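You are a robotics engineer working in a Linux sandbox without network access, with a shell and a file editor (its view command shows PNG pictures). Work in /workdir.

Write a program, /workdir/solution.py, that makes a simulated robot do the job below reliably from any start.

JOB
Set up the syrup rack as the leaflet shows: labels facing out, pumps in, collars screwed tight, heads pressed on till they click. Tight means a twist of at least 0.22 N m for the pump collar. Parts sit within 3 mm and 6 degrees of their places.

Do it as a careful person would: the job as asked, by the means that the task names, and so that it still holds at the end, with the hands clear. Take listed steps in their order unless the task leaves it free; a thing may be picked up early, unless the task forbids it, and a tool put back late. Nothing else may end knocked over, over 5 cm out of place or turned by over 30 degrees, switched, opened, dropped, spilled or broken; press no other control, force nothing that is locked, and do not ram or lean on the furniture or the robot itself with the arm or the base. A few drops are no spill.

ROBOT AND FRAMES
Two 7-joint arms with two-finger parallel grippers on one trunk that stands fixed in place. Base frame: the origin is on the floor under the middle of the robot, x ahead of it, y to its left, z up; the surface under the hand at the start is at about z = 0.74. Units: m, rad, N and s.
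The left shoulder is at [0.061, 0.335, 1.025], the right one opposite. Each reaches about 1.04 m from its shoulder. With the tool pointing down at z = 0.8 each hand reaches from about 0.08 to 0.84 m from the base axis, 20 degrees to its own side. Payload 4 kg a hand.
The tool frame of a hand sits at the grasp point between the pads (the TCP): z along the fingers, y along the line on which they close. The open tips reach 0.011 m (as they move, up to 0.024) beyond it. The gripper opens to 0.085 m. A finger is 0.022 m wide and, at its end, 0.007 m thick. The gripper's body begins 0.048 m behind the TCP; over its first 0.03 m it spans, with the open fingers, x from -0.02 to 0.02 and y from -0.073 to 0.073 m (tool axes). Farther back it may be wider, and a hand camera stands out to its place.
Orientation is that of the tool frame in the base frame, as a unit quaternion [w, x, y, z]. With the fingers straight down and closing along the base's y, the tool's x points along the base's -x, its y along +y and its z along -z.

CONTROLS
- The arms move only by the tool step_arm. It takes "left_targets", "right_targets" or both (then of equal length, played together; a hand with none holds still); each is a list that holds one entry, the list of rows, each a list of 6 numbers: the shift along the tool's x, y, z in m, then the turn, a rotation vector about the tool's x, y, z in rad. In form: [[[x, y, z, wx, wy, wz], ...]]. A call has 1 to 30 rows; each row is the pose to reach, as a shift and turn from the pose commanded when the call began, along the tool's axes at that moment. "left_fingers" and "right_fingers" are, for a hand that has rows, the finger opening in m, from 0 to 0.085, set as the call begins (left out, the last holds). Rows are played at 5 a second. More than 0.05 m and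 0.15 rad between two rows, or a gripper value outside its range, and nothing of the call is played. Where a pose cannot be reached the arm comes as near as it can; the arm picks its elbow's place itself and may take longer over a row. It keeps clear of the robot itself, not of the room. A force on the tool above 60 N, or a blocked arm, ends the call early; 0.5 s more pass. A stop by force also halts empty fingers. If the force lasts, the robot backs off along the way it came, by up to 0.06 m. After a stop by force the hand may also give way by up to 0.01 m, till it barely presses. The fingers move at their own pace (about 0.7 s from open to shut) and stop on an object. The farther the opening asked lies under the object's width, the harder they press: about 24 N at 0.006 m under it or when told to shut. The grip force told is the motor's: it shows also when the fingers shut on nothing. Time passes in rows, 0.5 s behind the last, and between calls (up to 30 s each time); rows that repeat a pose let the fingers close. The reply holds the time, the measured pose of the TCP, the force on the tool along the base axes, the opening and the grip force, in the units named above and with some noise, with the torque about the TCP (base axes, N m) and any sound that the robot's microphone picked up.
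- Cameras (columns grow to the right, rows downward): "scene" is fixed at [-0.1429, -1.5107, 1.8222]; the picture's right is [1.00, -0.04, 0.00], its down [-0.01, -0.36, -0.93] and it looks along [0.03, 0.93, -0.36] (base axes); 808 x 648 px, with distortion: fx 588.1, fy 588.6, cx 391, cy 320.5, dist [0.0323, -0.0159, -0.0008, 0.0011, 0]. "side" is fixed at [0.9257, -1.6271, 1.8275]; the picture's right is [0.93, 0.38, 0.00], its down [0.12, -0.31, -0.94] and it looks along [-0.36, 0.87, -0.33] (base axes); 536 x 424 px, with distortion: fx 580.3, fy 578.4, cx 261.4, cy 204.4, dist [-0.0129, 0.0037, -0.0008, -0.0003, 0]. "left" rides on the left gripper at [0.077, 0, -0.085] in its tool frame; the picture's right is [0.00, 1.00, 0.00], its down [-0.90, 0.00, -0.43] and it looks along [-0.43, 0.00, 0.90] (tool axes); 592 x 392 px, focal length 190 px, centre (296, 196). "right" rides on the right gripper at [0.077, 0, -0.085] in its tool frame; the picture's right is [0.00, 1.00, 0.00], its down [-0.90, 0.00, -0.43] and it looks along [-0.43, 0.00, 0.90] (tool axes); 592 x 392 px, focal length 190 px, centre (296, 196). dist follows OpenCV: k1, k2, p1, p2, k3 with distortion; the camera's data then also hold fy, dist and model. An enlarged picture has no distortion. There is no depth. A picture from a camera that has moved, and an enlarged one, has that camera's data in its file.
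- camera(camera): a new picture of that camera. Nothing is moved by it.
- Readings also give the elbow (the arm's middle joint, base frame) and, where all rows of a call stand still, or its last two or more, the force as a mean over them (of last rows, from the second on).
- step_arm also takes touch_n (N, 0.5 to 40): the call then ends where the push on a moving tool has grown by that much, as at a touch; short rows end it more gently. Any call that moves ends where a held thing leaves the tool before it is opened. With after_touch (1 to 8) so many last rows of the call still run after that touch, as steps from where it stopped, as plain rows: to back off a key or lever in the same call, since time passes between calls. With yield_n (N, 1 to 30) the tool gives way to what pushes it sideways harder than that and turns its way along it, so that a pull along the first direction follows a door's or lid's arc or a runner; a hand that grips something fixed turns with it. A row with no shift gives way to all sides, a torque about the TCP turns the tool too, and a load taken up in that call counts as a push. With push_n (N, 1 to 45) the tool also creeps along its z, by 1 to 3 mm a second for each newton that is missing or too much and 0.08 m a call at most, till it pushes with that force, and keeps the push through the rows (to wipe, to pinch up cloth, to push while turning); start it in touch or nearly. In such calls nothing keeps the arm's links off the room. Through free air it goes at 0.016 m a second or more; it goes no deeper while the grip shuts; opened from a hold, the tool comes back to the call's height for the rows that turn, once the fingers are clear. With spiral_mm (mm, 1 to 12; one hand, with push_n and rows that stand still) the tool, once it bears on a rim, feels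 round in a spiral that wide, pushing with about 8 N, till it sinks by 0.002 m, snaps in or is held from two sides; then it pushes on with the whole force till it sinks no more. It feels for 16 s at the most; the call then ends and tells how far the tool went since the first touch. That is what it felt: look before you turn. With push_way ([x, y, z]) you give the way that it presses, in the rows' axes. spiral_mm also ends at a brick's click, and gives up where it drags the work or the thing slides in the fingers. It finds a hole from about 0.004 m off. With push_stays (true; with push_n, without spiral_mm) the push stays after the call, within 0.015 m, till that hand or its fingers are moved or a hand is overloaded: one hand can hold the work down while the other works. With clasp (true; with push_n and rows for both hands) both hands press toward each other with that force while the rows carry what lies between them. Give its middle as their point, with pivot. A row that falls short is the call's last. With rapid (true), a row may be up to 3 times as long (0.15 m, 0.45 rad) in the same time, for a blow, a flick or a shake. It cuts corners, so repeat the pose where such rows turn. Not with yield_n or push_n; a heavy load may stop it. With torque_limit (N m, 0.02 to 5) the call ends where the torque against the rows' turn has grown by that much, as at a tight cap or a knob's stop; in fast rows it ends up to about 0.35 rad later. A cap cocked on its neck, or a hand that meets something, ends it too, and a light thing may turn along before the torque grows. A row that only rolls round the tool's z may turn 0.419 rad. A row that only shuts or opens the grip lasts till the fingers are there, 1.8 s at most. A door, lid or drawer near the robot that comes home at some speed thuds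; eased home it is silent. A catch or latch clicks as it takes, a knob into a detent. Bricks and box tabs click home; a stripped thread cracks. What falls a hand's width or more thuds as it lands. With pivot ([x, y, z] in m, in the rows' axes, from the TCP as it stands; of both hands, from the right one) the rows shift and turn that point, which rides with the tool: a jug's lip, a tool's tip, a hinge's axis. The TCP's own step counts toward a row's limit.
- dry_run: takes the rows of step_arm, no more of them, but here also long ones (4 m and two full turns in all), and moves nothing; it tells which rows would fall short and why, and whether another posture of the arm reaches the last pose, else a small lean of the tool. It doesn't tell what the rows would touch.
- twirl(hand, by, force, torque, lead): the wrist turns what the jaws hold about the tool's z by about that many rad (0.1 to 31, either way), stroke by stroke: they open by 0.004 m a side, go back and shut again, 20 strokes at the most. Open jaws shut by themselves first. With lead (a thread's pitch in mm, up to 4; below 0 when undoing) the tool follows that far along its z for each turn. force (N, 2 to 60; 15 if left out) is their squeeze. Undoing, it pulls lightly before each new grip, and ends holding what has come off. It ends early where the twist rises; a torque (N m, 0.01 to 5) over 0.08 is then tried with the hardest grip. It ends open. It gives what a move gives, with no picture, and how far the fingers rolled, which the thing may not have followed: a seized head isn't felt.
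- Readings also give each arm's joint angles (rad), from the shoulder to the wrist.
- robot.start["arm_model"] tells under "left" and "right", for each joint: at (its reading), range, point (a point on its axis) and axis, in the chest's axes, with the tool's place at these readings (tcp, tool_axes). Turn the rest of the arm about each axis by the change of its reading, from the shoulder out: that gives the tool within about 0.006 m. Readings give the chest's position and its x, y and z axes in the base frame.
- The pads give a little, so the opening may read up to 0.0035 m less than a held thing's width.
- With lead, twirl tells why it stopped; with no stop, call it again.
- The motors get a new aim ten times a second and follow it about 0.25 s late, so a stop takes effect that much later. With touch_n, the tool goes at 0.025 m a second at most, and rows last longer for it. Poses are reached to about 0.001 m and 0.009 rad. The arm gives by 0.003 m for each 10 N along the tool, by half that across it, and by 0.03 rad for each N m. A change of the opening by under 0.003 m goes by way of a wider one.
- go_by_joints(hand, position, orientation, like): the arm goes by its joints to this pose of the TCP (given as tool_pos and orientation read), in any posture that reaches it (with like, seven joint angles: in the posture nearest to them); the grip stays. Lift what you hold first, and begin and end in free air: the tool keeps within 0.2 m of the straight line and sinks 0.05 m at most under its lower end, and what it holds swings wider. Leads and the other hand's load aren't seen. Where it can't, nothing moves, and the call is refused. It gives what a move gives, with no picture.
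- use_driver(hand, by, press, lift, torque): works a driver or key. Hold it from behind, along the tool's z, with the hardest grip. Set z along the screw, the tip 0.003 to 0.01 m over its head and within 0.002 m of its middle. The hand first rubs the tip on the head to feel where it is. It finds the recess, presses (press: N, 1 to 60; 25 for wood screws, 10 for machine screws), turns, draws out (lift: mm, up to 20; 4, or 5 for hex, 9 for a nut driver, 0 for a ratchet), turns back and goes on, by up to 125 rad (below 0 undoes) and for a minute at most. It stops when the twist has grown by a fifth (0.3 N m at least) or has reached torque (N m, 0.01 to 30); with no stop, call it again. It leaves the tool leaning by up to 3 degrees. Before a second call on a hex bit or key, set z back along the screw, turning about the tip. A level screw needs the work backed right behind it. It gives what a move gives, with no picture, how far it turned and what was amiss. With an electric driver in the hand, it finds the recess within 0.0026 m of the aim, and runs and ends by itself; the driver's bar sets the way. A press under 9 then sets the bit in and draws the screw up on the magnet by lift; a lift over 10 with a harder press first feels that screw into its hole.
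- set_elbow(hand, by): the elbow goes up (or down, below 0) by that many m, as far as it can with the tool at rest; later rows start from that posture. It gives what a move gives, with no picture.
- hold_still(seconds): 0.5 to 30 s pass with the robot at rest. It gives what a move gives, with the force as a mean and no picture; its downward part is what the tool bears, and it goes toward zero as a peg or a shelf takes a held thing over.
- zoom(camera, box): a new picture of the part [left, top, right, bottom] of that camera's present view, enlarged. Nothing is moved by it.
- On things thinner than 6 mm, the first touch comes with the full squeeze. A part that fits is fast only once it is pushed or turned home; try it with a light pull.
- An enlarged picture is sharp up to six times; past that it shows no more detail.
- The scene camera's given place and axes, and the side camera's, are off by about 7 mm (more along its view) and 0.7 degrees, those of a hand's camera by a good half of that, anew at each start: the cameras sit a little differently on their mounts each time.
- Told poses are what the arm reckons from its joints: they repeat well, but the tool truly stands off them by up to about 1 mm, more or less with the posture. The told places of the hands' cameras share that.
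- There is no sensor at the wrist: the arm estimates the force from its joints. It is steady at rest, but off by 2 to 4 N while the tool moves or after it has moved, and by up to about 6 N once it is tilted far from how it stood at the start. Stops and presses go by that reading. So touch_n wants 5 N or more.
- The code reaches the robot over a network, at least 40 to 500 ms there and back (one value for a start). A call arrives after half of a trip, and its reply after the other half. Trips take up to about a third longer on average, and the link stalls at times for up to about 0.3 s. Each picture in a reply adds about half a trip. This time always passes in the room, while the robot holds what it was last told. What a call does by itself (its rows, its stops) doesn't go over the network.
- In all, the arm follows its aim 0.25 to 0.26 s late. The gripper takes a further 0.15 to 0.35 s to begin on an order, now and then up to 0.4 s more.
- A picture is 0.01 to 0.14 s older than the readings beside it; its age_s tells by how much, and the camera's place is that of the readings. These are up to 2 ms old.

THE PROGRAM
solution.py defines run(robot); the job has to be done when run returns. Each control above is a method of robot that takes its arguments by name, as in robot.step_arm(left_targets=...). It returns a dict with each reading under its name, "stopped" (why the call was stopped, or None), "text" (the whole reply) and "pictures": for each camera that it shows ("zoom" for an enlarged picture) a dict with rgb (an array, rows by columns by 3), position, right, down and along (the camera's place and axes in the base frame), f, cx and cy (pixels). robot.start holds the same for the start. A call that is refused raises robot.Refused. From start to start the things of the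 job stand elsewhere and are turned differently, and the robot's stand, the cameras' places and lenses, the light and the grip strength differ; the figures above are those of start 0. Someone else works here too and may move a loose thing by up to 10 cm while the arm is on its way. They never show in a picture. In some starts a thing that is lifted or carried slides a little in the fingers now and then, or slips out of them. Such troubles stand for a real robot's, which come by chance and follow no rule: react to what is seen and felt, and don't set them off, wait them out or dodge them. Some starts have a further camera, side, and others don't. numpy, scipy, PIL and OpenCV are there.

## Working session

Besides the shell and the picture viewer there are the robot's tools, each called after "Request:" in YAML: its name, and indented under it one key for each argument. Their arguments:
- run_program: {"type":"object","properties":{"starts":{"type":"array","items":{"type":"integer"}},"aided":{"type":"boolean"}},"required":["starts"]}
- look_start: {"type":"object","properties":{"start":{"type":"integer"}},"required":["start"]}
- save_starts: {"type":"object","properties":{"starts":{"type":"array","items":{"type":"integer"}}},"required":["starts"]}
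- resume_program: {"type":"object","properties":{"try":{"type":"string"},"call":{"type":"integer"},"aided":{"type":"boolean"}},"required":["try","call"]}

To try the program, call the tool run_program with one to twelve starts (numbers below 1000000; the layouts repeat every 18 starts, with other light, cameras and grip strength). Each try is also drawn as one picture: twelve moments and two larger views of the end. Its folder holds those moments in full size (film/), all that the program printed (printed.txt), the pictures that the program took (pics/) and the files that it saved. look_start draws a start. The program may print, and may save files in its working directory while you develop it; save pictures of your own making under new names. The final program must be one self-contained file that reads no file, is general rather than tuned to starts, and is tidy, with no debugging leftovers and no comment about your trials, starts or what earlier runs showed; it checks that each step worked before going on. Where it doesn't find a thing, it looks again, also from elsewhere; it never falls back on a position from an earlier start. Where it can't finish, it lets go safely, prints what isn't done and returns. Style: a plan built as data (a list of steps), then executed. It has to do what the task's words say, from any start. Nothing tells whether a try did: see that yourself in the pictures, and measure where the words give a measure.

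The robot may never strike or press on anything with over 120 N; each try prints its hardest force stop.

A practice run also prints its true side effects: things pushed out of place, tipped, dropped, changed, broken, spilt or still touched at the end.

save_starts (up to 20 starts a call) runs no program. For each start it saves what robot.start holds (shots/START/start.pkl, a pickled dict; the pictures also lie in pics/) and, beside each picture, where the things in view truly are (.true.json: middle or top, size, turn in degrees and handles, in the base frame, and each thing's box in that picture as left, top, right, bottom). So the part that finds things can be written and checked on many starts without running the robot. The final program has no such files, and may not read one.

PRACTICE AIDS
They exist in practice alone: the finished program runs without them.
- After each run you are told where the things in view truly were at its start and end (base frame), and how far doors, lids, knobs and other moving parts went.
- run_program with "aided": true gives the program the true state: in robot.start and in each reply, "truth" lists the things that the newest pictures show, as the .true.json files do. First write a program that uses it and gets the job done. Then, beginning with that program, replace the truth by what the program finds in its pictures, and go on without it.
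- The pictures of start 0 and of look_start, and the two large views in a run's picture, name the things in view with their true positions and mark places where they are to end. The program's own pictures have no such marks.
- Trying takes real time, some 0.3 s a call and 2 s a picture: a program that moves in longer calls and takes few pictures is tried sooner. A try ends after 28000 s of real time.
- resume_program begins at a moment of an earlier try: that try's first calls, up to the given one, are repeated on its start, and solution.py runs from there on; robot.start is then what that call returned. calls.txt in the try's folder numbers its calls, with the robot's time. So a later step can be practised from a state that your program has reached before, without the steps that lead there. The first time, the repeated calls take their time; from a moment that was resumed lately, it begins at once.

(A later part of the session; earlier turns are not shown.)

```bash
cd /workdir && cat src/50_plan.py src/55_legs.py
```

```text
# ---------------------------------------------------------------------------- planning

REACH, TOO_NEAR, HOVER, ABOVE_SEAT = 0.718, 0.29, 0.055, 0.014


def clearance(tools, balls, things, enough=0.03):
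    """For each tool pose, the least room (up to enough) between the balls and the things or the table."""
    tools = np.asarray(tools)
    centres = apply(tools.reshape(-1, 4, 4), balls[:, :3])
    radii = np.broadcast_to(balls[:, 3], centres.shape[:2])
    room = np.minimum(centres[..., 2] - TABLE_Z - radii, enough)
    room[(room > 0.0008) & (radii < 0.0071)] = enough       # the fingertips may come close to the table
    flat, radii, least = centres.reshape(-1, 3), radii.ravel(), room.reshape(-1)
    low = np.flatnonzero(flat[:, 2] - radii < TABLE_Z + 0.24)
    for thing in things:
        corners = apply(thing.frame, thing.shape.corners)
        near = low if corners[:, 2].max() < TABLE_Z + 0.21 else np.arange(len(flat))
        for axis in range(3):
            value, swell = flat[near, axis], radii[near] + enough
            near = near[(value > corners[:, axis].min() - swell) & (value < corners[:, axis].max() + swell)]
        if len(near):
            local = apply(inverse(thing.frame), flat[near])
            gaps = np.min([solid.distance(local) for solid in thing.shape.solids], 0) - radii[near]
            least[near] = np.minimum(least[near], gaps)
    return room.min(1).reshape(tools.shape[:-2])


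def part_balls(shape, frame=np.eye(4)):
    """A part as balls that fill its solids."""
    balls = []
    for solid in shape.solids:
        radius = max(solid.half.min(), 0.005)
        spans = [np.linspace(-1, 1, int(np.ceil(1.5 * (half - radius) / radius)) + 1) * (half - radius)
                 if half > 1.1 * radius else [0.0] for half in solid.half]
        grid = np.stack(np.meshgrid(*spans), -1).reshape(-1, 3)
        if solid.turned:
            grid[:, :2] *= np.minimum(1, max(solid.half[0] - radius, 0) / (length(grid[:, :2]) + 1e-9))[:, None]
        balls.append(np.c_[apply(frame, grid + solid.middle), np.full(len(grid), radius * (1 if solid.turned else 1.3))])
    return np.concatenate(balls)


def strain(arm, tools):
    """How awkward tool poses are for the arm with its elbow up; infinite where it cannot reach."""
    wrist = arm.wrist(tools)
    span = length(wrist)
    bend = np.arccos(np.clip((span ** 2 + FOREARM ** 2 - UPPER_ARM ** 2) / (2 * span * FOREARM), -1, 1))
    slope = (np.arcsin(wrist[..., 2] / span) - bend)[..., None]
    out = unit(wrist * [1, 1, 0])
    forearm, under = out * np.cos(slope) + UP * np.sin(slope), out * np.sin(slope) - UP * np.cos(slope)
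    fingers, camera = tools[..., :3, 2], tools[..., :3, 0]
    ahead, down = (fingers * forearm).sum(-1), (fingers * under).sum(-1)
    heading = unit((camera * (1 - fingers[..., 2:]) + fingers * camera[..., 2:]) * [1, 1, 0])
    twist = np.arccos(np.clip((heading * out).sum(-1), -1, 1))
    cost = (np.clip(span - 0.69, 0, None) / 0.03) ** 2 + 3 * np.clip(0.2 - down, 0, None) + 0.3 * twist ** 2
    possible = (span < REACH) & (span > TOO_NEAR) & (ahead > np.cos(1.88)) & (twist < 2.85)
    return np.where(possible & (wrist[..., 0] > 0.15) & (fingers[..., 2] < -0.3), cost, np.inf)


def posture_cost(joints):
    return 0.5 * joints[..., 2] ** 2 + 0.15 * joints[..., 4] ** 2 + np.clip(0.2 - joints[..., 5], 0, 0.5)


def within_reach(arm, tool):
    """The pose drawn in toward the shoulder as far as it must be."""
    wrist = arm.wrist(tool)
    level = np.sqrt(max(REACH ** 2 - wrist[2] ** 2, 0.01))
    return shifted(tool, -unit(wrist * [1, 1, 0]) * max(length(wrist[:2]) - level, 0))


def route(arm, start, goal, balls_at_start, balls, things):
    """Stops of the lowest way from start to goal that keeps clear of the things; None if there is none."""
    ends = np.array([clearance(start, np.r_[balls_at_start, balls], things), clearance(goal, balls, things)])
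    low = min(start[2, 3], goal[2, 3])
    for height in np.r_[low, np.arange(low + 0.03, TABLE_Z + 0.42, 0.03)] if ends[1] > -0.002 else []:
        lifted = [within_reach(arm, shifted(end, UP * (height - end[2, 3]))) for end in (start, goal)
                  if height > end[2, 3] + 0.005]
        way = arm.path([start, *lifted, goal], 0.4)
        away = np.stack([length(way[:, :3, 3] - end[:3, 3]) for end in (start, goal)], 1)
        needed = np.minimum((ends - 0.003 + 0.15 * np.clip(away - 0.06, 0, None)).min(1), 0.018)
        rising = np.any([length(way[:, :2, 3] - end[:2, 3]) < 0.002 for end in (start, goal)], 0)
        needed[rising] = np.minimum(needed[rising], min(0.005, ends.min() - 0.001))
        if (clearance(way, balls, things) >= needed).all() and (
                clearance(way[:12], balls_at_start, things) >= needed[:12]).all():
            return [*lifted, goal]
    return None


def rehearse(arm, ways, things, joints=None):
    """Cost of each way (a list of stops) as the arm would go it; infinite where it would stick or brush a thing."""
    paths = [arm.path(way) for way in ways]
    count = max(map(len, paths))
    padded = np.stack([np.concatenate([path, np.repeat(path[-1:], count - len(path), 0)]) for path in paths])
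    track, kept = arm.follow(arm.joints if joints is None else joints, padded)
    places = arm.chain(track[:, ::2].reshape(-1, 7))[1]
    links = pose(np.stack([places[:, 3], (places[:, 3] + places[:, 4]) / 2, places[:, 4]], 1))
    room = clearance(links, np.array([[0, 0, 0, 0.052]]), things).reshape(len(ways), -1).min(1)
    swing = abs(np.diff(track, axis=1, prepend=track[:, :1])).max(2)
    cost = 0.02 * np.array([len(path) for path in paths]) + np.clip(swing - 0.22, 0, None).sum(1)
    return np.where(kept & (room > 0.01), cost + posture_cost(track[:, -1]), np.inf)


def vantages(arm, point, things):
    """Free tool poses from which the arm's camera sees a point from aside, and what each costs."""
    bearing = np.arctan2(*(point - arm.shoulder)[1::-1])
    side, away, heading, lean = (grid.ravel() for grid in np.meshgrid(
        np.radians(np.arange(0, 360, 20)), [0.12, 0.17, 0.23], bearing + np.radians([-50, -25, 0, 25, 50]),
        np.radians([5, 25, 45, 60])))
    axes = leaning(heading, lean)
    eyes = np.c_[point[0] + away * np.cos(side), point[1] + away * np.sin(side), np.full(len(side), TABLE_Z + 0.31)]
    tools = pose(eyes - axes @ CAMERA[:3, 3], axes)
    x, y, z = apply(inverse(tools @ CAMERA), point).T
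    cost = strain(arm, tools) + 3 * length(tools[:, :3, 3] - arm.aim[:3, 3]) + length(axes[:, :, 0] - arm.aim[:3, 0])
    usable = (abs(x) < 1.1 * z) & (y > -0.7 * z) & (y < 0.05 * z) & np.isfinite(cost)
    usable[usable] = clearance(tools[usable], gripper_balls(OPEN), things) > 0.018
    return tools[usable], cost[usable]


# ---------------------------------------------------------------------------- choosing grasps

HEADINGS = np.radians(np.arange(-180, 180, 10))
FALLEN_LEANS = {LYING: (50, 42, 58, 66, 34, 78, 90, 110), UPSIDE_DOWN: (135, 125, 145)}


def opening(kind):
    return kind.width + 0.011


def grasp(kind, heading, lean, sway=0.0, overreach=np.inf):
    """Tool poses in a part's frame that hold it between the ends of the pads, clear of what it rests on."""
    corner = PAD * (abs(np.sin(lean)) + abs(np.cos(lean)))
    lowest = kind.grip_floor + corner * np.cos(sway) + (opening(kind) / 2 + 0.007) * abs(np.sin(sway))
    highest = kind.shape.corners[:, 2].max() - 0.002 - corner
    height = np.where(np.cos(lean) < -0.5, highest, np.maximum(kind.grip_height, lowest))
    back = np.clip(corner - overreach, 0, None) * np.sign(lean)
    middle = np.stack(np.broadcast_arrays(-back * np.cos(heading), -back * np.sin(heading), height), -1)
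    return pose(middle, leaning(heading, lean, sway)) @ pose(UP * (PAD - finger_tip(kind.width)))


@cache
def grasps(kind, posture=STANDING, cramped=False):
    """The ways to hold a kind of part, a row of headings for each style, and what each costs."""
    if posture != STANDING:
        styles = [(sign * lean, 0, reach) for reach in sorted({kind.overreach, min(kind.overreach, 0.0055)})[::-1]
                  for sign in (1, -1) for lean in FALLEN_LEANS[posture]]
    elif cramped:
        styles = [(lean, sway, kind.overreach + PAD) for lean in (30, *range(-24, 62, 4))
                  for sway in np.unique(kind.sway * np.array([-1, -0.6, 0, 0.6, 1]))]
    else:
        styles = [(lean, 0, kind.overreach + PAD) for lean in kind.leans]
    lean, sway, reach = np.array(styles).T[..., None]
    holds = grasp(kind, HEADINGS, np.radians(lean), np.radians(sway), reach)
    cost = ((abs(lean) - lean[0]) / 14) ** 2 + (sway / 14) ** 2 + 3.0 * (reach < kind.overreach) + 0 * HEADINGS
    if kind.shape is TAG:
        cost[:, abs(np.sin(HEADINGS)) > 0.01] = np.inf
    if kind.shape is HEAD:
        spout = Thing(Shape(HEAD.solids[2:]), upright(0, 0, 2 * TABLE_Z))
        room = clearance(spout.frame @ holds, gripper_balls(kind.width), [spout], 0.008)
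        cost += np.where(room > 0.0015, 1.5 * (1 - room / 0.008) ** 2, np.inf)
    return holds, cost * (0.3 if cramped else 1)


def access(arm, tools, gap, things, rise):
    """Cost of the hand standing at the tool poses and rising from there; infinite where it cannot."""
    cost = np.maximum(strain(arm, tools), strain(arm, shifted(tools, UP * max(rise, HOVER))))
    usable = np.isfinite(cost)
    if usable.any():
        balls = gripper_balls(gap)
        room = np.min([clearance(shifted(tools[usable], UP * up), balls, things, 0.014) for up in (0, HOVER)], 0)
        cost[usable] += np.where(room > 0.001, 6 * (1 - room / 0.014) ** 2, np.inf)
    return cost


def holding_costs(arm, kind, frames, holds, cost, things):
    """Adds to the holds' cost that of getting at a part at the frames."""
    tools = frames @ holds
    cost = np.broadcast_to(cost, tools.shape[:-2]).copy()
    usable = np.isfinite(cost)
    cost[usable] += access(arm, tools[usable], opening(kind), things, kind.lift)
    return cost


def sweep(costs):
    """First and last index of the widest easy run of headings, for the strokes that turn a collar."""
    easy = costs < costs.min() + 1.8
    runs = [(first, last) for first in np.flatnonzero(easy) for last in range(first, min(first + 14, len(costs)))
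            if easy[first:last + 1].all()]
    return max(runs, key=lambda run: run[1] - run[0] - 0.3 * costs[run[0]:run[1] + 1].max(), default=(0, 0))


def seating_costs(arm, kind, seat, holds, things):
    """Cost of putting a part on its seat with each hold; the camera has to look down on the seat."""
    cost = access(arm, seat @ holds, opening(kind), things, kind.depth + ABOVE_SEAT)
    cost[lean_of(holds) < -0.01] = np.inf
    if kind.shape is COLLAR:
        for row in cost:
            first, last = sweep(row)
            row[:first] = row[last + 1:] = np.inf
            row += 40 / (last - first) if last > first + 2 else np.inf
    return cost


@dataclass
class Leg:
    """One move of a part by one hand: to its seat, or to where it can be taken anew."""
    cost: float
    arm: Arm
    part: Thing
    hold: np.ndarray
    target: np.ndarray
    act: str
    last_hold: np.ndarray = None


def best_leg(legs, things):
    """The cheapest of the legs once the arms' joints are taken into account; None if none can be gone."""
    for arm in {leg.arm for leg in legs}:
        own, ways = [leg for leg in legs if leg.arm is arm], []
        for leg in own:
            take, put = leg.part.frame @ leg.hold, leg.target @ (leg.hold if leg.last_hold is None else leg.last_hold)
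            height = max(take[2, 3], put[2, 3]) + max(leg.part.kind.lift, 0.06)
            over_take, over_put = (within_reach(arm, shifted(end, UP * (height - end[2, 3]))) for end in (take, put))
            ways.append([arm.aim, over_take, take, over_take, over_put, put])
        for leg, cost in zip(own, rehearse(arm, ways, things)):
            leg.cost += cost
    return min((leg for leg in legs if np.isfinite(leg.cost)), key=lambda leg: leg.cost, default=None)


def cheapest(costs, count=16):
    """Indices of a spread of the lowest finite costs."""
    order = np.argsort(costs, axis=None)[:np.isfinite(costs).sum()]
    picks = order[np.unique(np.geomspace(1, min(len(order), 150), count).round().astype(int)) - 1] if len(order) else order
    return list(zip(*np.unravel_index(picks, costs.shape)))


def direct_legs(arms, part, seat, things):
    """Ways to bring a part to its seat in one carry."""
    kind, turns = part.kind, HEADINGS[None] - HEADINGS[:, None]
    holds, base = grasps(kind, part.posture)
    turning = np.where(kind.round | (turns == 0) | (kind.shape is TAG) & (abs(np.sin(turns)) < 0.01), 0.3 * abs(turns), np.inf)
    for arm in arms:
        costs = (holding_costs(arm, kind, part.frame, holds, base, things)[:, :, None]
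                 + seating_costs(arm, kind, seat, holds, things)[:, None] + turning)
        for style, take, put in cheapest(costs):
            yield Leg(costs[style, take, put], arm, part, holds[style, take], seat @ upright(0, 0, 0, turns[take, put]), "seat")


def staging_legs(arms, part, seat, spots, things, cramped=False):
    """Ways to stand a part on one of the spots, turned so that it can go on to its seat."""
    kind, frames = part.kind, pose(spots)[:, None, None]

    def at_every_turn(arm, holds):
        costs = holding_costs(arm, kind, frames, holds, 0.0, things)
        return np.stack([np.roll(costs, -k, -1) for k in range(len(HEADINGS))], 1)

    holds, base = grasps(kind)
    onward = np.min([(at_every_turn(arm, holds) + base + seating_costs(arm, kind, seat, holds, things)).min((2, 3))
                     for arm in arms], 0).clip(0, 40)
    holds, base = grasps(kind, part.posture, cramped)
    for arm in arms:
        taking = holding_costs(arm, kind, part.frame, holds, np.where(holds[..., 2, 2] < -0.3, base, np.inf), things)
        styles = np.argsort(taking.min(1))[:9]
        costs = at_every_turn(arm, holds[styles]) + taking[styles] + onward[:, :, None, None]
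        for style, take in cheapest(costs.min((0, 1), initial=np.inf)):
            spot, k = cheapest(costs[:, :, style, take])[0]
            target = upright(*spots[spot], k * 2 * np.pi / len(HEADINGS))
            yield Leg(5 + 4 * cramped + costs[spot, k, style, take], arm, part, holds[styles[style], take], target, "stage")


def turning_legs(arms, part, seat, spots, things):
    """Ways to lay a fallen part on one of the spots, turned so that it can be righted from there."""
    kind, shape = part.kind, part.shape
    righting, ease = grasps(kind, LYING)
    ease = np.where(righting[..., 2, 2] < -0.3, ease, np.inf)
    if shape is STEM:
        ease = ease + np.min([seating_costs(arm, kind, seat, righting, things) for arm in arms], (0, 2))[:, None]
    places = pose(spots[:6, None], turn(HEADINGS[::3, None] * UP)).reshape(-1, 4, 4)
    holds, base = grasps(kind, part.posture)
    for arm in arms:
        taking = holding_costs(arm, kind, part.frame, holds, 0.2 * base, things)
        for index in cheapest(taking, 5):
            hold = holds[index]
            down = -part.frame[2, :3] if part.posture == LYING else unit(hold[:3, 2] * [1, 1, 0])
            targets = places @ resting(shape, down)
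            targets = targets[clearance(shifted(targets, UP * 0.012), part_balls(shape), things) > 0.002]
            level = np.isfinite(ease) & (abs(righting[..., :3, 1] @ down) < 0.4) & (righting[..., :3, 2] @ down > 0)
            onward = np.min([holding_costs(other, kind, targets[:, None], righting[level], ease[level], things)
                             for other in arms], (0, 2), initial=30)
            costs = holding_costs(arm, kind, targets, hold, taking[index] + onward, things)
            for place in cheapest(costs, 4):
                yield Leg(10 + costs[place], arm, part, hold, targets[place], "stage")


def raising_legs(arms, bottle, things):
    """Ways to raise a lying bottle by its neck, about the edge of its foot; the neck may swivel in the fingers."""
    kind, along = bottle.kind, unit(bottle.frame[:3, 2] * [1, 1, 0])
    foot = np.r_[bottle.position[:2], TABLE_Z] - along * BOTTLE_HALF
    targets = pose(foot + along * np.arange(0, 0.13, 0.03)[:, None], turn(UP * np.arctan2(along[1], along[0])))
    targets = targets[clearance(shifted(targets, UP * 0.02), part_balls(BOTTLE), things) > 0.002][:1]
    holds, base = grasps(kind, LYING)
    base = np.where(abs(holds[..., :3, 1] @ bottle.frame[2, :3]) < 0.09, 0.2 * base, np.inf)
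    leans = np.radians(np.arange(-50, 61, 10))
    for arm, target in product(arms, targets):
        taking = holding_costs(arm, kind, bottle.frame, holds, base, things)
        for index in cheapest(taking, 8):
            lean = lean_of(holds[index])
            lasts = grasp(kind, 0.0 if lean > 0 else np.pi, leans)
            costs = holding_costs(arm, kind, target, lasts, taking[index] + 2 * (leans - lean) ** 2, things)
            for last in cheapest(costs, 3):
                yield Leg(costs[last], arm, bottle, holds[index], target, "raise_up", lasts[last])


def dragging_legs(arms, part, things):
    """Ways to draw a part out of a tight spot with the shut fingertips on top of it."""
    kind, balls = part.kind, gripper_balls(0.0)
    shifts = np.concatenate([ring(distance, 0, 16) for distance in (0.025, 0.045, 0.07)])
    ways = shifts[:, None] * np.linspace(0, 1, 5)[:, None]
    room = clearance(shifted(part.frame, ways), np.c_[part.shape.filling[:80], np.full(80, 0.001)], things, 0.003)
    ways = ways[(room >= room[:, :1] - 1e-4).all(1)]
    ends = shifted(part.frame, ways[:, -1])
    onward = np.min([holding_costs(arm, kind, ends[:, None, None], *grasps(kind, part.posture), things)
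                     for arm in arms], (0, 2, 3), initial=20)
    onward += 8 - 100 * clearance(pose(part.grip + ways[:, -1]), np.array([[0, 0, 0.08, 0.001]]), things, 0.08)
    angles = np.meshgrid(HEADINGS, np.arange(0.1, 1.1, 0.12), [-0.6, -0.35, -0.18, 0.18, 0.35, 0.6])
    tools = pose(np.zeros(3), leaning(*(grid.ravel() for grid in angles)))
    tips = apply(tools, balls[:, :3]) - UP * balls[:, 3:]
    tools = shifted(tools, part.crest - tips[np.arange(len(tips)), tips[..., 2].argmin(1)])
    for arm in arms:
        near = tools[np.argsort(access(arm, tools, 0.0, things, 0))[:30]]
        costs = access(arm, shifted(near[:, None, None], ways[:, ::2]), 0.0, things, 0).max(2) + onward
        for tool, way in cheapest(costs):
            yield Leg(15 + costs[tool, way], arm, part, inverse(part.frame) @ near[tool], ends[way], "drag")


def next_leg(arms, part, seat, scene, direct):
    """The best next move of a part, from ever more roundabout ways; None if there is none."""
    things, fallen = scene.obstacles(part), part.posture != STANDING
    spots = cache(lambda: scene.bare_spots(part))
    ways = [(direct and (not fallen or part.shape in (STEM, TAG)), lambda: direct_legs(arms, part, seat, things)),
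            (fallen and part.shape is BOTTLE, lambda: raising_legs(arms, part, things)),
            (part.shape not in ((STEM, BOTTLE) if fallen else (STEM,)),
             lambda: staging_legs(arms, part, seat, spots(), things)),
            (not fallen and part.shape is not STEM, lambda: staging_legs(arms, part, seat, spots(), things, True)),
            (fallen and part.shape is not BOTTLE, lambda: turning_legs(arms, part, seat, spots(), things)),
            (fallen or part.shape not in (BOTTLE, STEM), lambda: dragging_legs(arms, part, things))]
    best = None
    for legs in (legs for suits, legs in ways if suits):
        best = min(filter(None, [best, best_leg(list(legs()), things)]), key=lambda leg: leg.cost, default=None)
        if best and best.cost < (9 if best.act == "seat" else 30):
            break
    return best
```

```bash
cd /workdir && cat src/60_scene.py src/70_hands.py
```

```text
# ---------------------------------------------------------------------------- the table

FIXTURES = {"rack": (RACK, 0.6), "stand": (STAND, 0.33), "holder": (HOLDER, 0.4)}
ON_TABLE = np.array([0.003, 0.003, 0, 0, 0, 0.04])
FREE_STANDING, PART_COUNT = ("bottle", "collar", "head"), 4


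class Scene:
    """What is known about the things on the table."""

    def __init__(self):
        self.fixtures, self.zones, self.parts = {}, [], []
        self.seated = {}            # part for each kind and pocket
        self.overviews, self.ground = [], []
        self.last_seen = None       # place of the part that went missing last

    def screens(self, *without):
        return [thing for thing in [*self.fixtures.values(), *self.parts] if thing not in without]

    def obstacles(self, *without):
        return self.screens(*without) + self.zones

    def loose(self, kind, flavour=None):
        return [part for part in self.parts if part.kind is kind and part not in self.seated.values()
                and (flavour is None or part.flavour == flavour)]

    def lacks(self, kind):
        return sum(part.kind is kind for part in self.parts) < PART_COUNT

    def complete(self):
        return not any(map(self.lacks, KINDS.values()))

    def forget(self, part):
        self.last_seen = part.position
        self.parts = [other for other in self.parts if other is not part]
        self.seated = {key: other for key, other in self.seated.items() if other is not part}

    def take_in(self, arm):
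        """Adds what the arm's camera shows of the things not yet known."""
        view = arm.look()
        self.overviews = [view, *self.overviews[:5]]
        for part in self.astray(arm, view):
            self.forget(part)
        for name in FIXTURES:
            if name not in self.fixtures and (name == "rack" or "rack" in self.fixtures):
                self.find_fixture(arm, view, name)
        if "rack" in self.fixtures:
            for name in FREE_STANDING if "stand" in self.fixtures else ("bottle",):
                self.find_standing(arm, view, KINDS[name])
        for bottle in self.loose(KINDS["bottle"]):
            if not label_known(bottle) and in_sight(view, bottle.middle[None])[0]:
                self.read_label(arm, bottle)

    def astray(self, arm, view):
        """The free-standing parts that the view should show where they were last seen, and does not."""
        def shown(part, view):
            return fit(part.shape, part.frame, [view], ON_TABLE, screens=self.screens(part), reach=0.008)[1] > 0.45

        return [part for name in FREE_STANDING for part in self.loose(KINDS[name])
                if length(part.middle - view.eye) < 0.5
                and in_sight(view, apply(part.frame, part.shape.filling[:40]), self.screens(part)).mean() > 0.9
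                and not shown(part, view) and not shown(part, arm.look(part.middle, part.shape.radius + 0.015))]

    def find_fixture(self, arm, view, name):
        shape, least = FIXTURES[name]
        for guess in likely_places(view, shape, least, self.screens(), np.radians(np.arange(-12, 13, 3)))[:3]:
            close = arm.look(apply(guess, shape.loops[0].mean(0)), 0.8 * shape.radius)
            frame, match = fit(shape, guess, [close], ON_TABLE * 0.7, screens=self.screens(), reach=0.006)
            whole = in_sight(close, apply(frame, trace(shape.loops, 0.01)[0]), self.screens()).mean() > 0.8
            if whole and match > 0.5 + 0.3 * least and self.furnish(name, frame, close):
                self.fixtures[name] = Thing(shape, frame)
                self.ground += list(apply(frame, shape.corners))
                return

    def furnish(self, name, frame, view):
        """Adds what stands in or by a fixture; tells whether the view bears the fixture out."""
        if name == "rack":
            self.fixtures["leaflet"] = Thing(LEAFLET, frame @ LEAFLET_ON_RACK)
            self.zones.append(Thing(BACKDROP, frame))
        elif name == "stand":
            self.parts += [Thing(STEM, frame @ pose(hole), KINDS["stem"]) for hole in STAND_HOLES]
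            self.zones.append(Thing(NEIGHBOURS, frame))
        else:
            tags = [Thing(TAG, place, KINDS["tag"], flavour_of(*colours_of(view, TAG_EDGE, place, self.screens())[:2]))
                    for place in (frame @ upright(0, y, TAG_FOOT) for y in HOLDER_YS)]
            if {tag.flavour for tag in tags} != set(HUES):
                return False
            self.parts += tags
        return True

    def find_standing(self, arm, view, kind):
        for guess in likely_places(view, kind.shape, 0.45, self.screens()) if self.lacks(kind) else []:
            free = clearance(guess, np.array([[0, 0, 0.012, 0.001]]), self.obstacles()) > 0.005
            if not (self.lacks(kind) and free and recognise(view, kind, guess, self.screens())):
                continue
            close = arm.look(apply(guess, kind.shape.middle), kind.shape.radius + 0.015)
            frame, match = measure_standing(close, kind, guess[:3, 3], self.screens())
            part = recognise(close, kind, frame, self.screens())
            if part and match > 0.62:
                self.add(part)

    def add(self, part):
        if part.flavour:
            for stale in self.loose(part.kind, part.flavour):
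                self.forget(stale)
        if part.shape is BOTTLE:
            part.label_votes = np.zeros(4)
        self.parts.append(part)
        self.ground.append(part.position)

    def read_label(self, arm, bottle):
        """Looks at a bottle's sides and turns its frame so that the likeliest label side is its front."""
        view, screens = arm.look(bottle.middle, 0.085), self.screens(bottle)
        frame, match = fit(BOTTLE, bottle.frame, [view], ON_TABLE, screens=screens, reach=0.008)
        if match < 0.5:
            return False
        sides = [frame @ upright(0, 0, 0, k * np.pi / 2) for k in range(4)]
        bottle.label_votes += [{True: 1, None: 0, False: -1}[shows_label(view, side, screens)] for side in sides]
        front = bottle.label_votes.argmax()
        bottle.frame, bottle.label_votes = sides[front], np.roll(bottle.label_votes, -front)
        return True

    def label_in_front(self, arm, bottle):
        return shows_label(arm.look(bottle.middle, 0.085), bottle.frame, self.screens(bottle))

    def sides_in_doubt(self, bottle, eye):
        """How many of the sides that may bear the label an eye would see well, up to as many as are needed."""
        doubtful = np.flatnonzero(bottle.label_votes == bottle.label_votes.max())
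        count = 0.0
        for side in (bottle.frame @ upright(0, 0, 0, k * np.pi / 2) for k in doubtful):
            slant, corners = label_slant(side, eye), apply(side, LABEL[::29, ::16].reshape(-1, 3))
            if slant > 0.26 and not any(behind(thing.shape, thing.frame, eye, corners, 0.004).any()
                                        for thing in self.screens(bottle)):
                count += min(slant / 0.4, 1)
        return min(count, max(len(doubtful) - 1, 1))

    def bare_spots(self, part):
        """Places between the known things where the pictures show bare table, the roomiest first."""
        spots = TABLE_GRID[::10, ::10].reshape(-1, 3).astype(float)
        spots = spots[Delaunay(np.array(self.ground)[:, :2]).find_simplex(spots[:, :2]) >= 0]
        room = clearance(pose(spots), np.array([[0, 0, 0.004, 0.001]]), self.obstacles(part), 0.09)
        radius = length(part.shape.corners[:, :2]).max() + 0.008
        chosen = []
        for spot in spots[np.argsort(-room)[:(room > radius).sum()]]:
            if all(length(spot - other) > 0.05 for other in chosen) and (
                    length(spot - part.position) < 0.02 or any(looks_bare(view, spot, radius) for view in self.overviews)):
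                chosen.append(spot)
        return np.reshape(chosen[:24], (-1, 3))


def label_known(bottle):
    votes = bottle.label_votes
    return votes[0] >= 0 and votes[0] > votes[1:].max()


# ---------------------------------------------------------------------------- moving, looking, carrying

SLIDE = 0.013        # a part may have slid this far down in the fingers unseen
LOOKOUT_Z = TABLE_Z + 0.34
LOOKOUTS = [(-0.04, 0.36), (-0.33, 0.26), (-0.33, -0.14), (0.03, -0.29), (-0.2, -0.3), (-0.14, 0.04), (0.08, 0.3),
            (-0.2, 0.46), (-0.42, 0.06), (0.1, -0.26)]      # from the rack


@dataclass
class Load:
    """A part in the fingers: its pose in the tool frame, and where it was taken from."""
    arm: Arm
    part: Thing
    held: np.ndarray
    origin: np.ndarray


def unless_stopped(stop):
    if stop:
        raise Setback(stop)


class Handler:
    """Moves the hands clear of the things, looks for parts, takes them and sets them down."""

    def __init__(self, robot):
        self.rig, self.scene, self.load = Rig(robot), Scene(), None
        self.lookouts = cycle(LOOKOUTS)

    def obstacles(self):
        return self.scene.obstacles(self.load and self.load.part)

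    def balls(self, arm, gap=None):
        """The hand with its load."""
        balls = gripper_balls(min(gap or arm.gap, OPEN))
        if self.load and self.load.arm is arm:
            balls = np.r_[balls, part_balls(self.load.part.shape, self.load.held)]
        return balls

    def way_to(self, arm, goal, gap=None):
        stops = route(arm, arm.aim, goal, self.balls(arm), self.balls(arm, gap), self.obstacles())
        return stops if stops and np.isfinite(rehearse(arm, [[arm.aim, *stops]], self.obstacles())[0]) else None

    def move(self, arm, goal, gap=None):
        stops = self.way_to(arm, goal, gap)
        if stops is None:
            self.untangle(arm)
            stops = self.way_to(arm, goal, gap)
        if stops is None:
            raise Setback(f"no free way for the {arm.name} hand")
        stop = arm.go(*stops, speed=0.8 if self.load else 1.0, rest=1, fingers=gap)
        self.check_load()
        unless_stopped(stop)

    def travel(self, arm, goal, gap=None):
        self.park(self.rig.other(arm))
        self.move(arm, goal, gap)

    def park(self, arm):
        if length(arm.aim[:3, 3] - arm.home[:3, 3]) > 0.03:
            self.move(arm, arm.home)

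    def untangle(self, arm):
        """Lifts the hand and takes it home by the joints, which brings the elbow back up."""
        if arm.aim[2, 3] < LOOKOUT_Z - 0.01:
            arm.go(*(within_reach(arm, shifted(arm.aim, UP * up))
                     for up in np.linspace(0, LOOKOUT_Z - arm.aim[2, 3], 4)[1:]))
        arm.go_by_joints(arm.home)

    def get_bearings(self):
        """Brings both cameras over the table, calibrates them and surveys the things."""
        for arm in sorted(self.rig.arms, key=lambda arm: arm.side * arm.aim[1, 3]):
            goal = pose([0.58, 0.2 * arm.side, LOOKOUT_Z], leaning(0.0, 0.49))
            if not arm.go_by_joints(goal):
                arm.go_by_joints(arm.home)
                arm.go(goal, rest=1)
        for arm in self.rig.arms:
            picture = arm.picture()
            arm.mount = calibrate_mount([self.rig.robot.start["pictures"][arm.name], picture])[0]
            arm.gains = grey_gains(View(picture, arm.mount, arm.gap))
        for arm in reversed(self.rig.arms):
            self.scene.take_in(arm)
        self.search(self.scene.complete)

    def look_down_on(self, place):
        arm = self.rig.arms[int(place[1] < 0)]
        bearing = np.arctan2(*(place - arm.shoulder[:2])[::-1])
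        tools = pose([*place, LOOKOUT_Z], leaning(0.7 * bearing, np.radians([28, 36, 15, 45, 0, 55])))
        tool = tools[np.argmin(np.minimum(strain(arm, tools), [40, 40, 40, 40, 40, 10]) + 0.4 * np.arange(6))]
        self.travel(arm, within_reach(arm, tool), OPEN)
        return arm

    def search(self, found, near=None):
        """Looks from one place after another until what is wanted has been found."""
        for count in range(len(LOOKOUTS) + 1):
            if found():
                return True
            rack = self.scene.fixtures.get("rack")
            middle = rack.position[:2] if rack else TABLE_GRID.mean((0, 1))[:2]
            place = near[:2] - [0.09, 0] if count == 0 and near is not None else middle + next(self.lookouts)
            with suppress(Setback):
                self.scene.take_in(self.look_down_on(np.maximum(place, [0.32, -1])))
        return bool(found())

    def find_missing(self):
        """Looks for whatever has gone missing since the last such search."""
        if self.scene.last_seen is not None:
            self.search(self.scene.complete, self.scene.last_seen)
        self.scene.last_seen = None

    def find_label(self, bottle):
        """Goes round a bottle until it is known which side bears the label."""
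        tried = []
        while not label_known(bottle) and len(tried) < 6:
            options = []
            for arm in self.rig.arms:
                for tool, cost in zip(*vantages(arm, bottle.middle, self.obstacles())):
                    eye = apply(tool, CAMERA[:3, 3])
                    if all(length(eye - other) > 0.05 for other in tried):
                        options.append((cost - 4 * self.scene.sides_in_doubt(bottle, eye), arm, tool, eye))
            if not options:
                break
            _, arm, tool, eye = min(options, key=lambda option: option[0])
            tried.append(eye)
            self.travel(arm, tool)
            if not self.scene.read_label(arm, bottle):
                self.lose(bottle)
        if not label_known(bottle):
            self.lose(bottle)

    def lose(self, part, why="is not where it was seen"):
        self.scene.forget(part)
        raise Setback(f"the {part.kind.name} {why}")

    def remeasure(self, arm, thing, point, span, spread=ON_TABLE):
        """Measures a thing anew with this arm's camera; tells whether it is there."""
        view, screens, kind = arm.look(point, span), self.scene.screens(thing), thing.kind
        if kind and kind.round and thing.posture != LYING:
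            spread = spread * [1, 1, 1, 1, 1, 0]
        frame, match = fit(thing.shape, thing.frame, [view], spread, pose(point), screens, 2.7 * spread[0])
        if match < 0.8:
            frame, match = fit(thing.shape, frame, [view], spread * 0.6, pose(point), screens)
        there = match > (kind.match if kind else 0.5) and (thing.shape is not STEM or recognise(view, kind, frame, screens))
        if there:
            thing.frame = frame
        return bool(there)

    def check_load(self):
        load = self.load
        if load:
            load.part.frame = load.arm.tool @ load.held
            if load.arm.gap < load.part.kind.width * 0.6:
                self.load = None
                self.lose(load.part, "slipped out of the fingers")

    def measure_load(self):
        """Looks whether the part has slid or swung in the fingers; only a far better fit is taken for that."""
        load = self.load
        grip, shape = load.part.grip, load.part.shape
        view = load.arm.look(grip, 0.045)
        basis, guess = pose(grip, view.tool[:3, :3]), view.tool @ load.held
        slight, gross = np.array([[0.0007, 0.0004, 0.0007, 0, 0.008, 0], [0.004, 0.0004, 0.004, 0, 0.1, 0]])
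        unmoved = fit(shape, guess, [view], slight, basis, reach=0.002)[1]
        if unmoved < 0.7:
            moved = fit(shape, guess, [view], gross, basis, reach=0.014)[0]
            moved, match = fit(shape, moved, [view], 2 * slight, basis)
            if match > max(unmoved + 0.2, 0.82):
                load.held, load.part.frame = inverse(view.tool) @ moved, moved

    def approach(self, leg, gap):
        """Brings the hand just over a part, as seen from there; returns the tool pose that meets the part."""
        arm, part = leg.arm, leg.part
        self.travel(arm, shifted(part.frame @ leg.hold, UP * HOVER), opening(part.kind))
        if not self.remeasure(arm, part, part.grip, 0.055):
            self.lose(part)
        for other in self.scene.astray(arm, arm.look()):
            self.lose(other)
        goal = part.frame @ leg.hold
        unless_stopped(arm.go(arm.exact(shifted(goal, UP * 0.03)), speed=0.3, fingers=gap))
        return goal

    def grip(self, leg):
        arm, part = leg.arm, leg.part
        short = arm.feel_down(self.approach(leg, None), 12)
        if short > 0.003:
            self.lose(part, "is blocked")
        if self.rig.reply["stopped"]:
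            arm.go(shifted(arm.aim, UP * 0.001))
        arm.set_fingers(0.0)
        if abs(arm.gap - part.kind.width) > 0.004:
            self.lose(part, "was not gripped")

    def take(self, leg):
        arm, part, kind = leg.arm, leg.part, leg.part.kind
        self.grip(leg)
        self.remeasure(arm, part, part.grip, 0.045, ON_TABLE * 0.4)
        self.load = Load(arm, part, inverse(arm.tool) @ part.frame, part.frame)
        stop = arm.go(shifted(arm.aim, UP * kind.lift), speed=0.4, rest=1)
        self.check_load()
        unless_stopped(stop)

    def lower(self, goal):
        """Lowers the load until it bears; tells how far above the tool pose given that was."""
        short = self.load.arm.feel_down(goal, 8, beyond=0.005)
        self.check_load()
        return short

    def let_go(self, arm, gap):
        self.load = None
        arm.set_fingers(gap)
        arm.go(within_reach(arm, shifted(arm.aim, UP * HOVER)), speed=0.6, rest=1)

    def set_down(self, target):
        arm, part = self.load.arm, self.load.part
        self.travel(arm, shifted(target @ inverse(self.load.held), UP * part.kind.lift))
        self.measure_load()
        goal = target @ inverse(self.load.held)
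        arm.settle(shifted(goal, UP * (part.kind.lift - 0.003)))
        if self.lower(goal) > SLIDE:
            arm.go(shifted(goal, UP * part.kind.lift), speed=0.4)
            raise Setback(f"something is under the {part.kind.name}")
        part.frame = target
        self.let_go(arm, opening(part.kind))

    def stage(self, leg):
        self.take(leg)
        self.set_down(leg.target)

    def drag(self, leg):
        arm, part, shift = leg.arm, leg.part, leg.target[:3, 3] - leg.part.position
        arm.feel_down(self.approach(leg, 0.0), 6, beyond=0.008)
        pressed = shifted(arm.aim, -UP * 0.001)
        arm.go(pressed, shifted(pressed, shift), speed=0.1, touch_n=20)
        part.frame = shifted(part.frame, (arm.aim - pressed)[:3, 3] * [1, 1, 0])
        self.let_go(arm, None)

    def raise_up(self, leg):
        arm, bottle, edge = leg.arm, leg.part, np.array([BOTTLE_HALF, 0, 0])
        self.grip(leg)
        to_go = np.linspace(0.9, 0, 10)
        frames = leg.target @ pose(edge, turn(np.outer(to_go, [0, np.pi / 2, 0]))) @ pose(-edge)
        drawn = (bottle.position - apply(leg.target, edge)) * [1, 1, 0]
        frames = shifted(frames, np.outer(np.clip(2.5 * to_go - 1.25, 0, 1), drawn))
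        first, last = lean_of(leg.hold), lean_of(leg.last_hold)
        stop = arm.go(*frames @ grasp(bottle.kind, 0.0 if first > 0 else np.pi, last + (first - last) * to_go),
                      speed=0.4, touch_n=30)
        self.let_go(arm, opening(bottle.kind) + 0.01)
        self.scene.forget(bottle)
        unless_stopped(stop)

    def recover(self):
        """Frees the hands after a setback: a part that is still held goes back, or else onto bare table."""
        with suppress(Setback):
            self.check_load()
            if self.load:
                self.set_down(self.load.origin)
        for spot in self.scene.bare_spots(self.load.part)[:4] if self.load else []:
            with suppress(Setback):
                arm, part = self.load.arm, self.load.part
                self.travel(arm, within_reach(arm, shifted(arm.aim, (spot - part.middle) * [1, 1, 0])))
                break
            if not self.load:
                break
        if self.load:
            arm = self.load.arm
            arm.feel_down(shifted(arm.aim, UP * (TABLE_Z - arm.aim[2, 3])), 8)
            self.scene.forget(self.load.part)
        for arm in self.rig.arms:
            if self.load and self.load.arm is arm or clearance(arm.tool, gripper_balls(arm.gap), self.obstacles()) < 0.01:
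                self.let_go(arm, arm.gap + 0.008 if arm.reading("grasp_force") > 5 else None)
```

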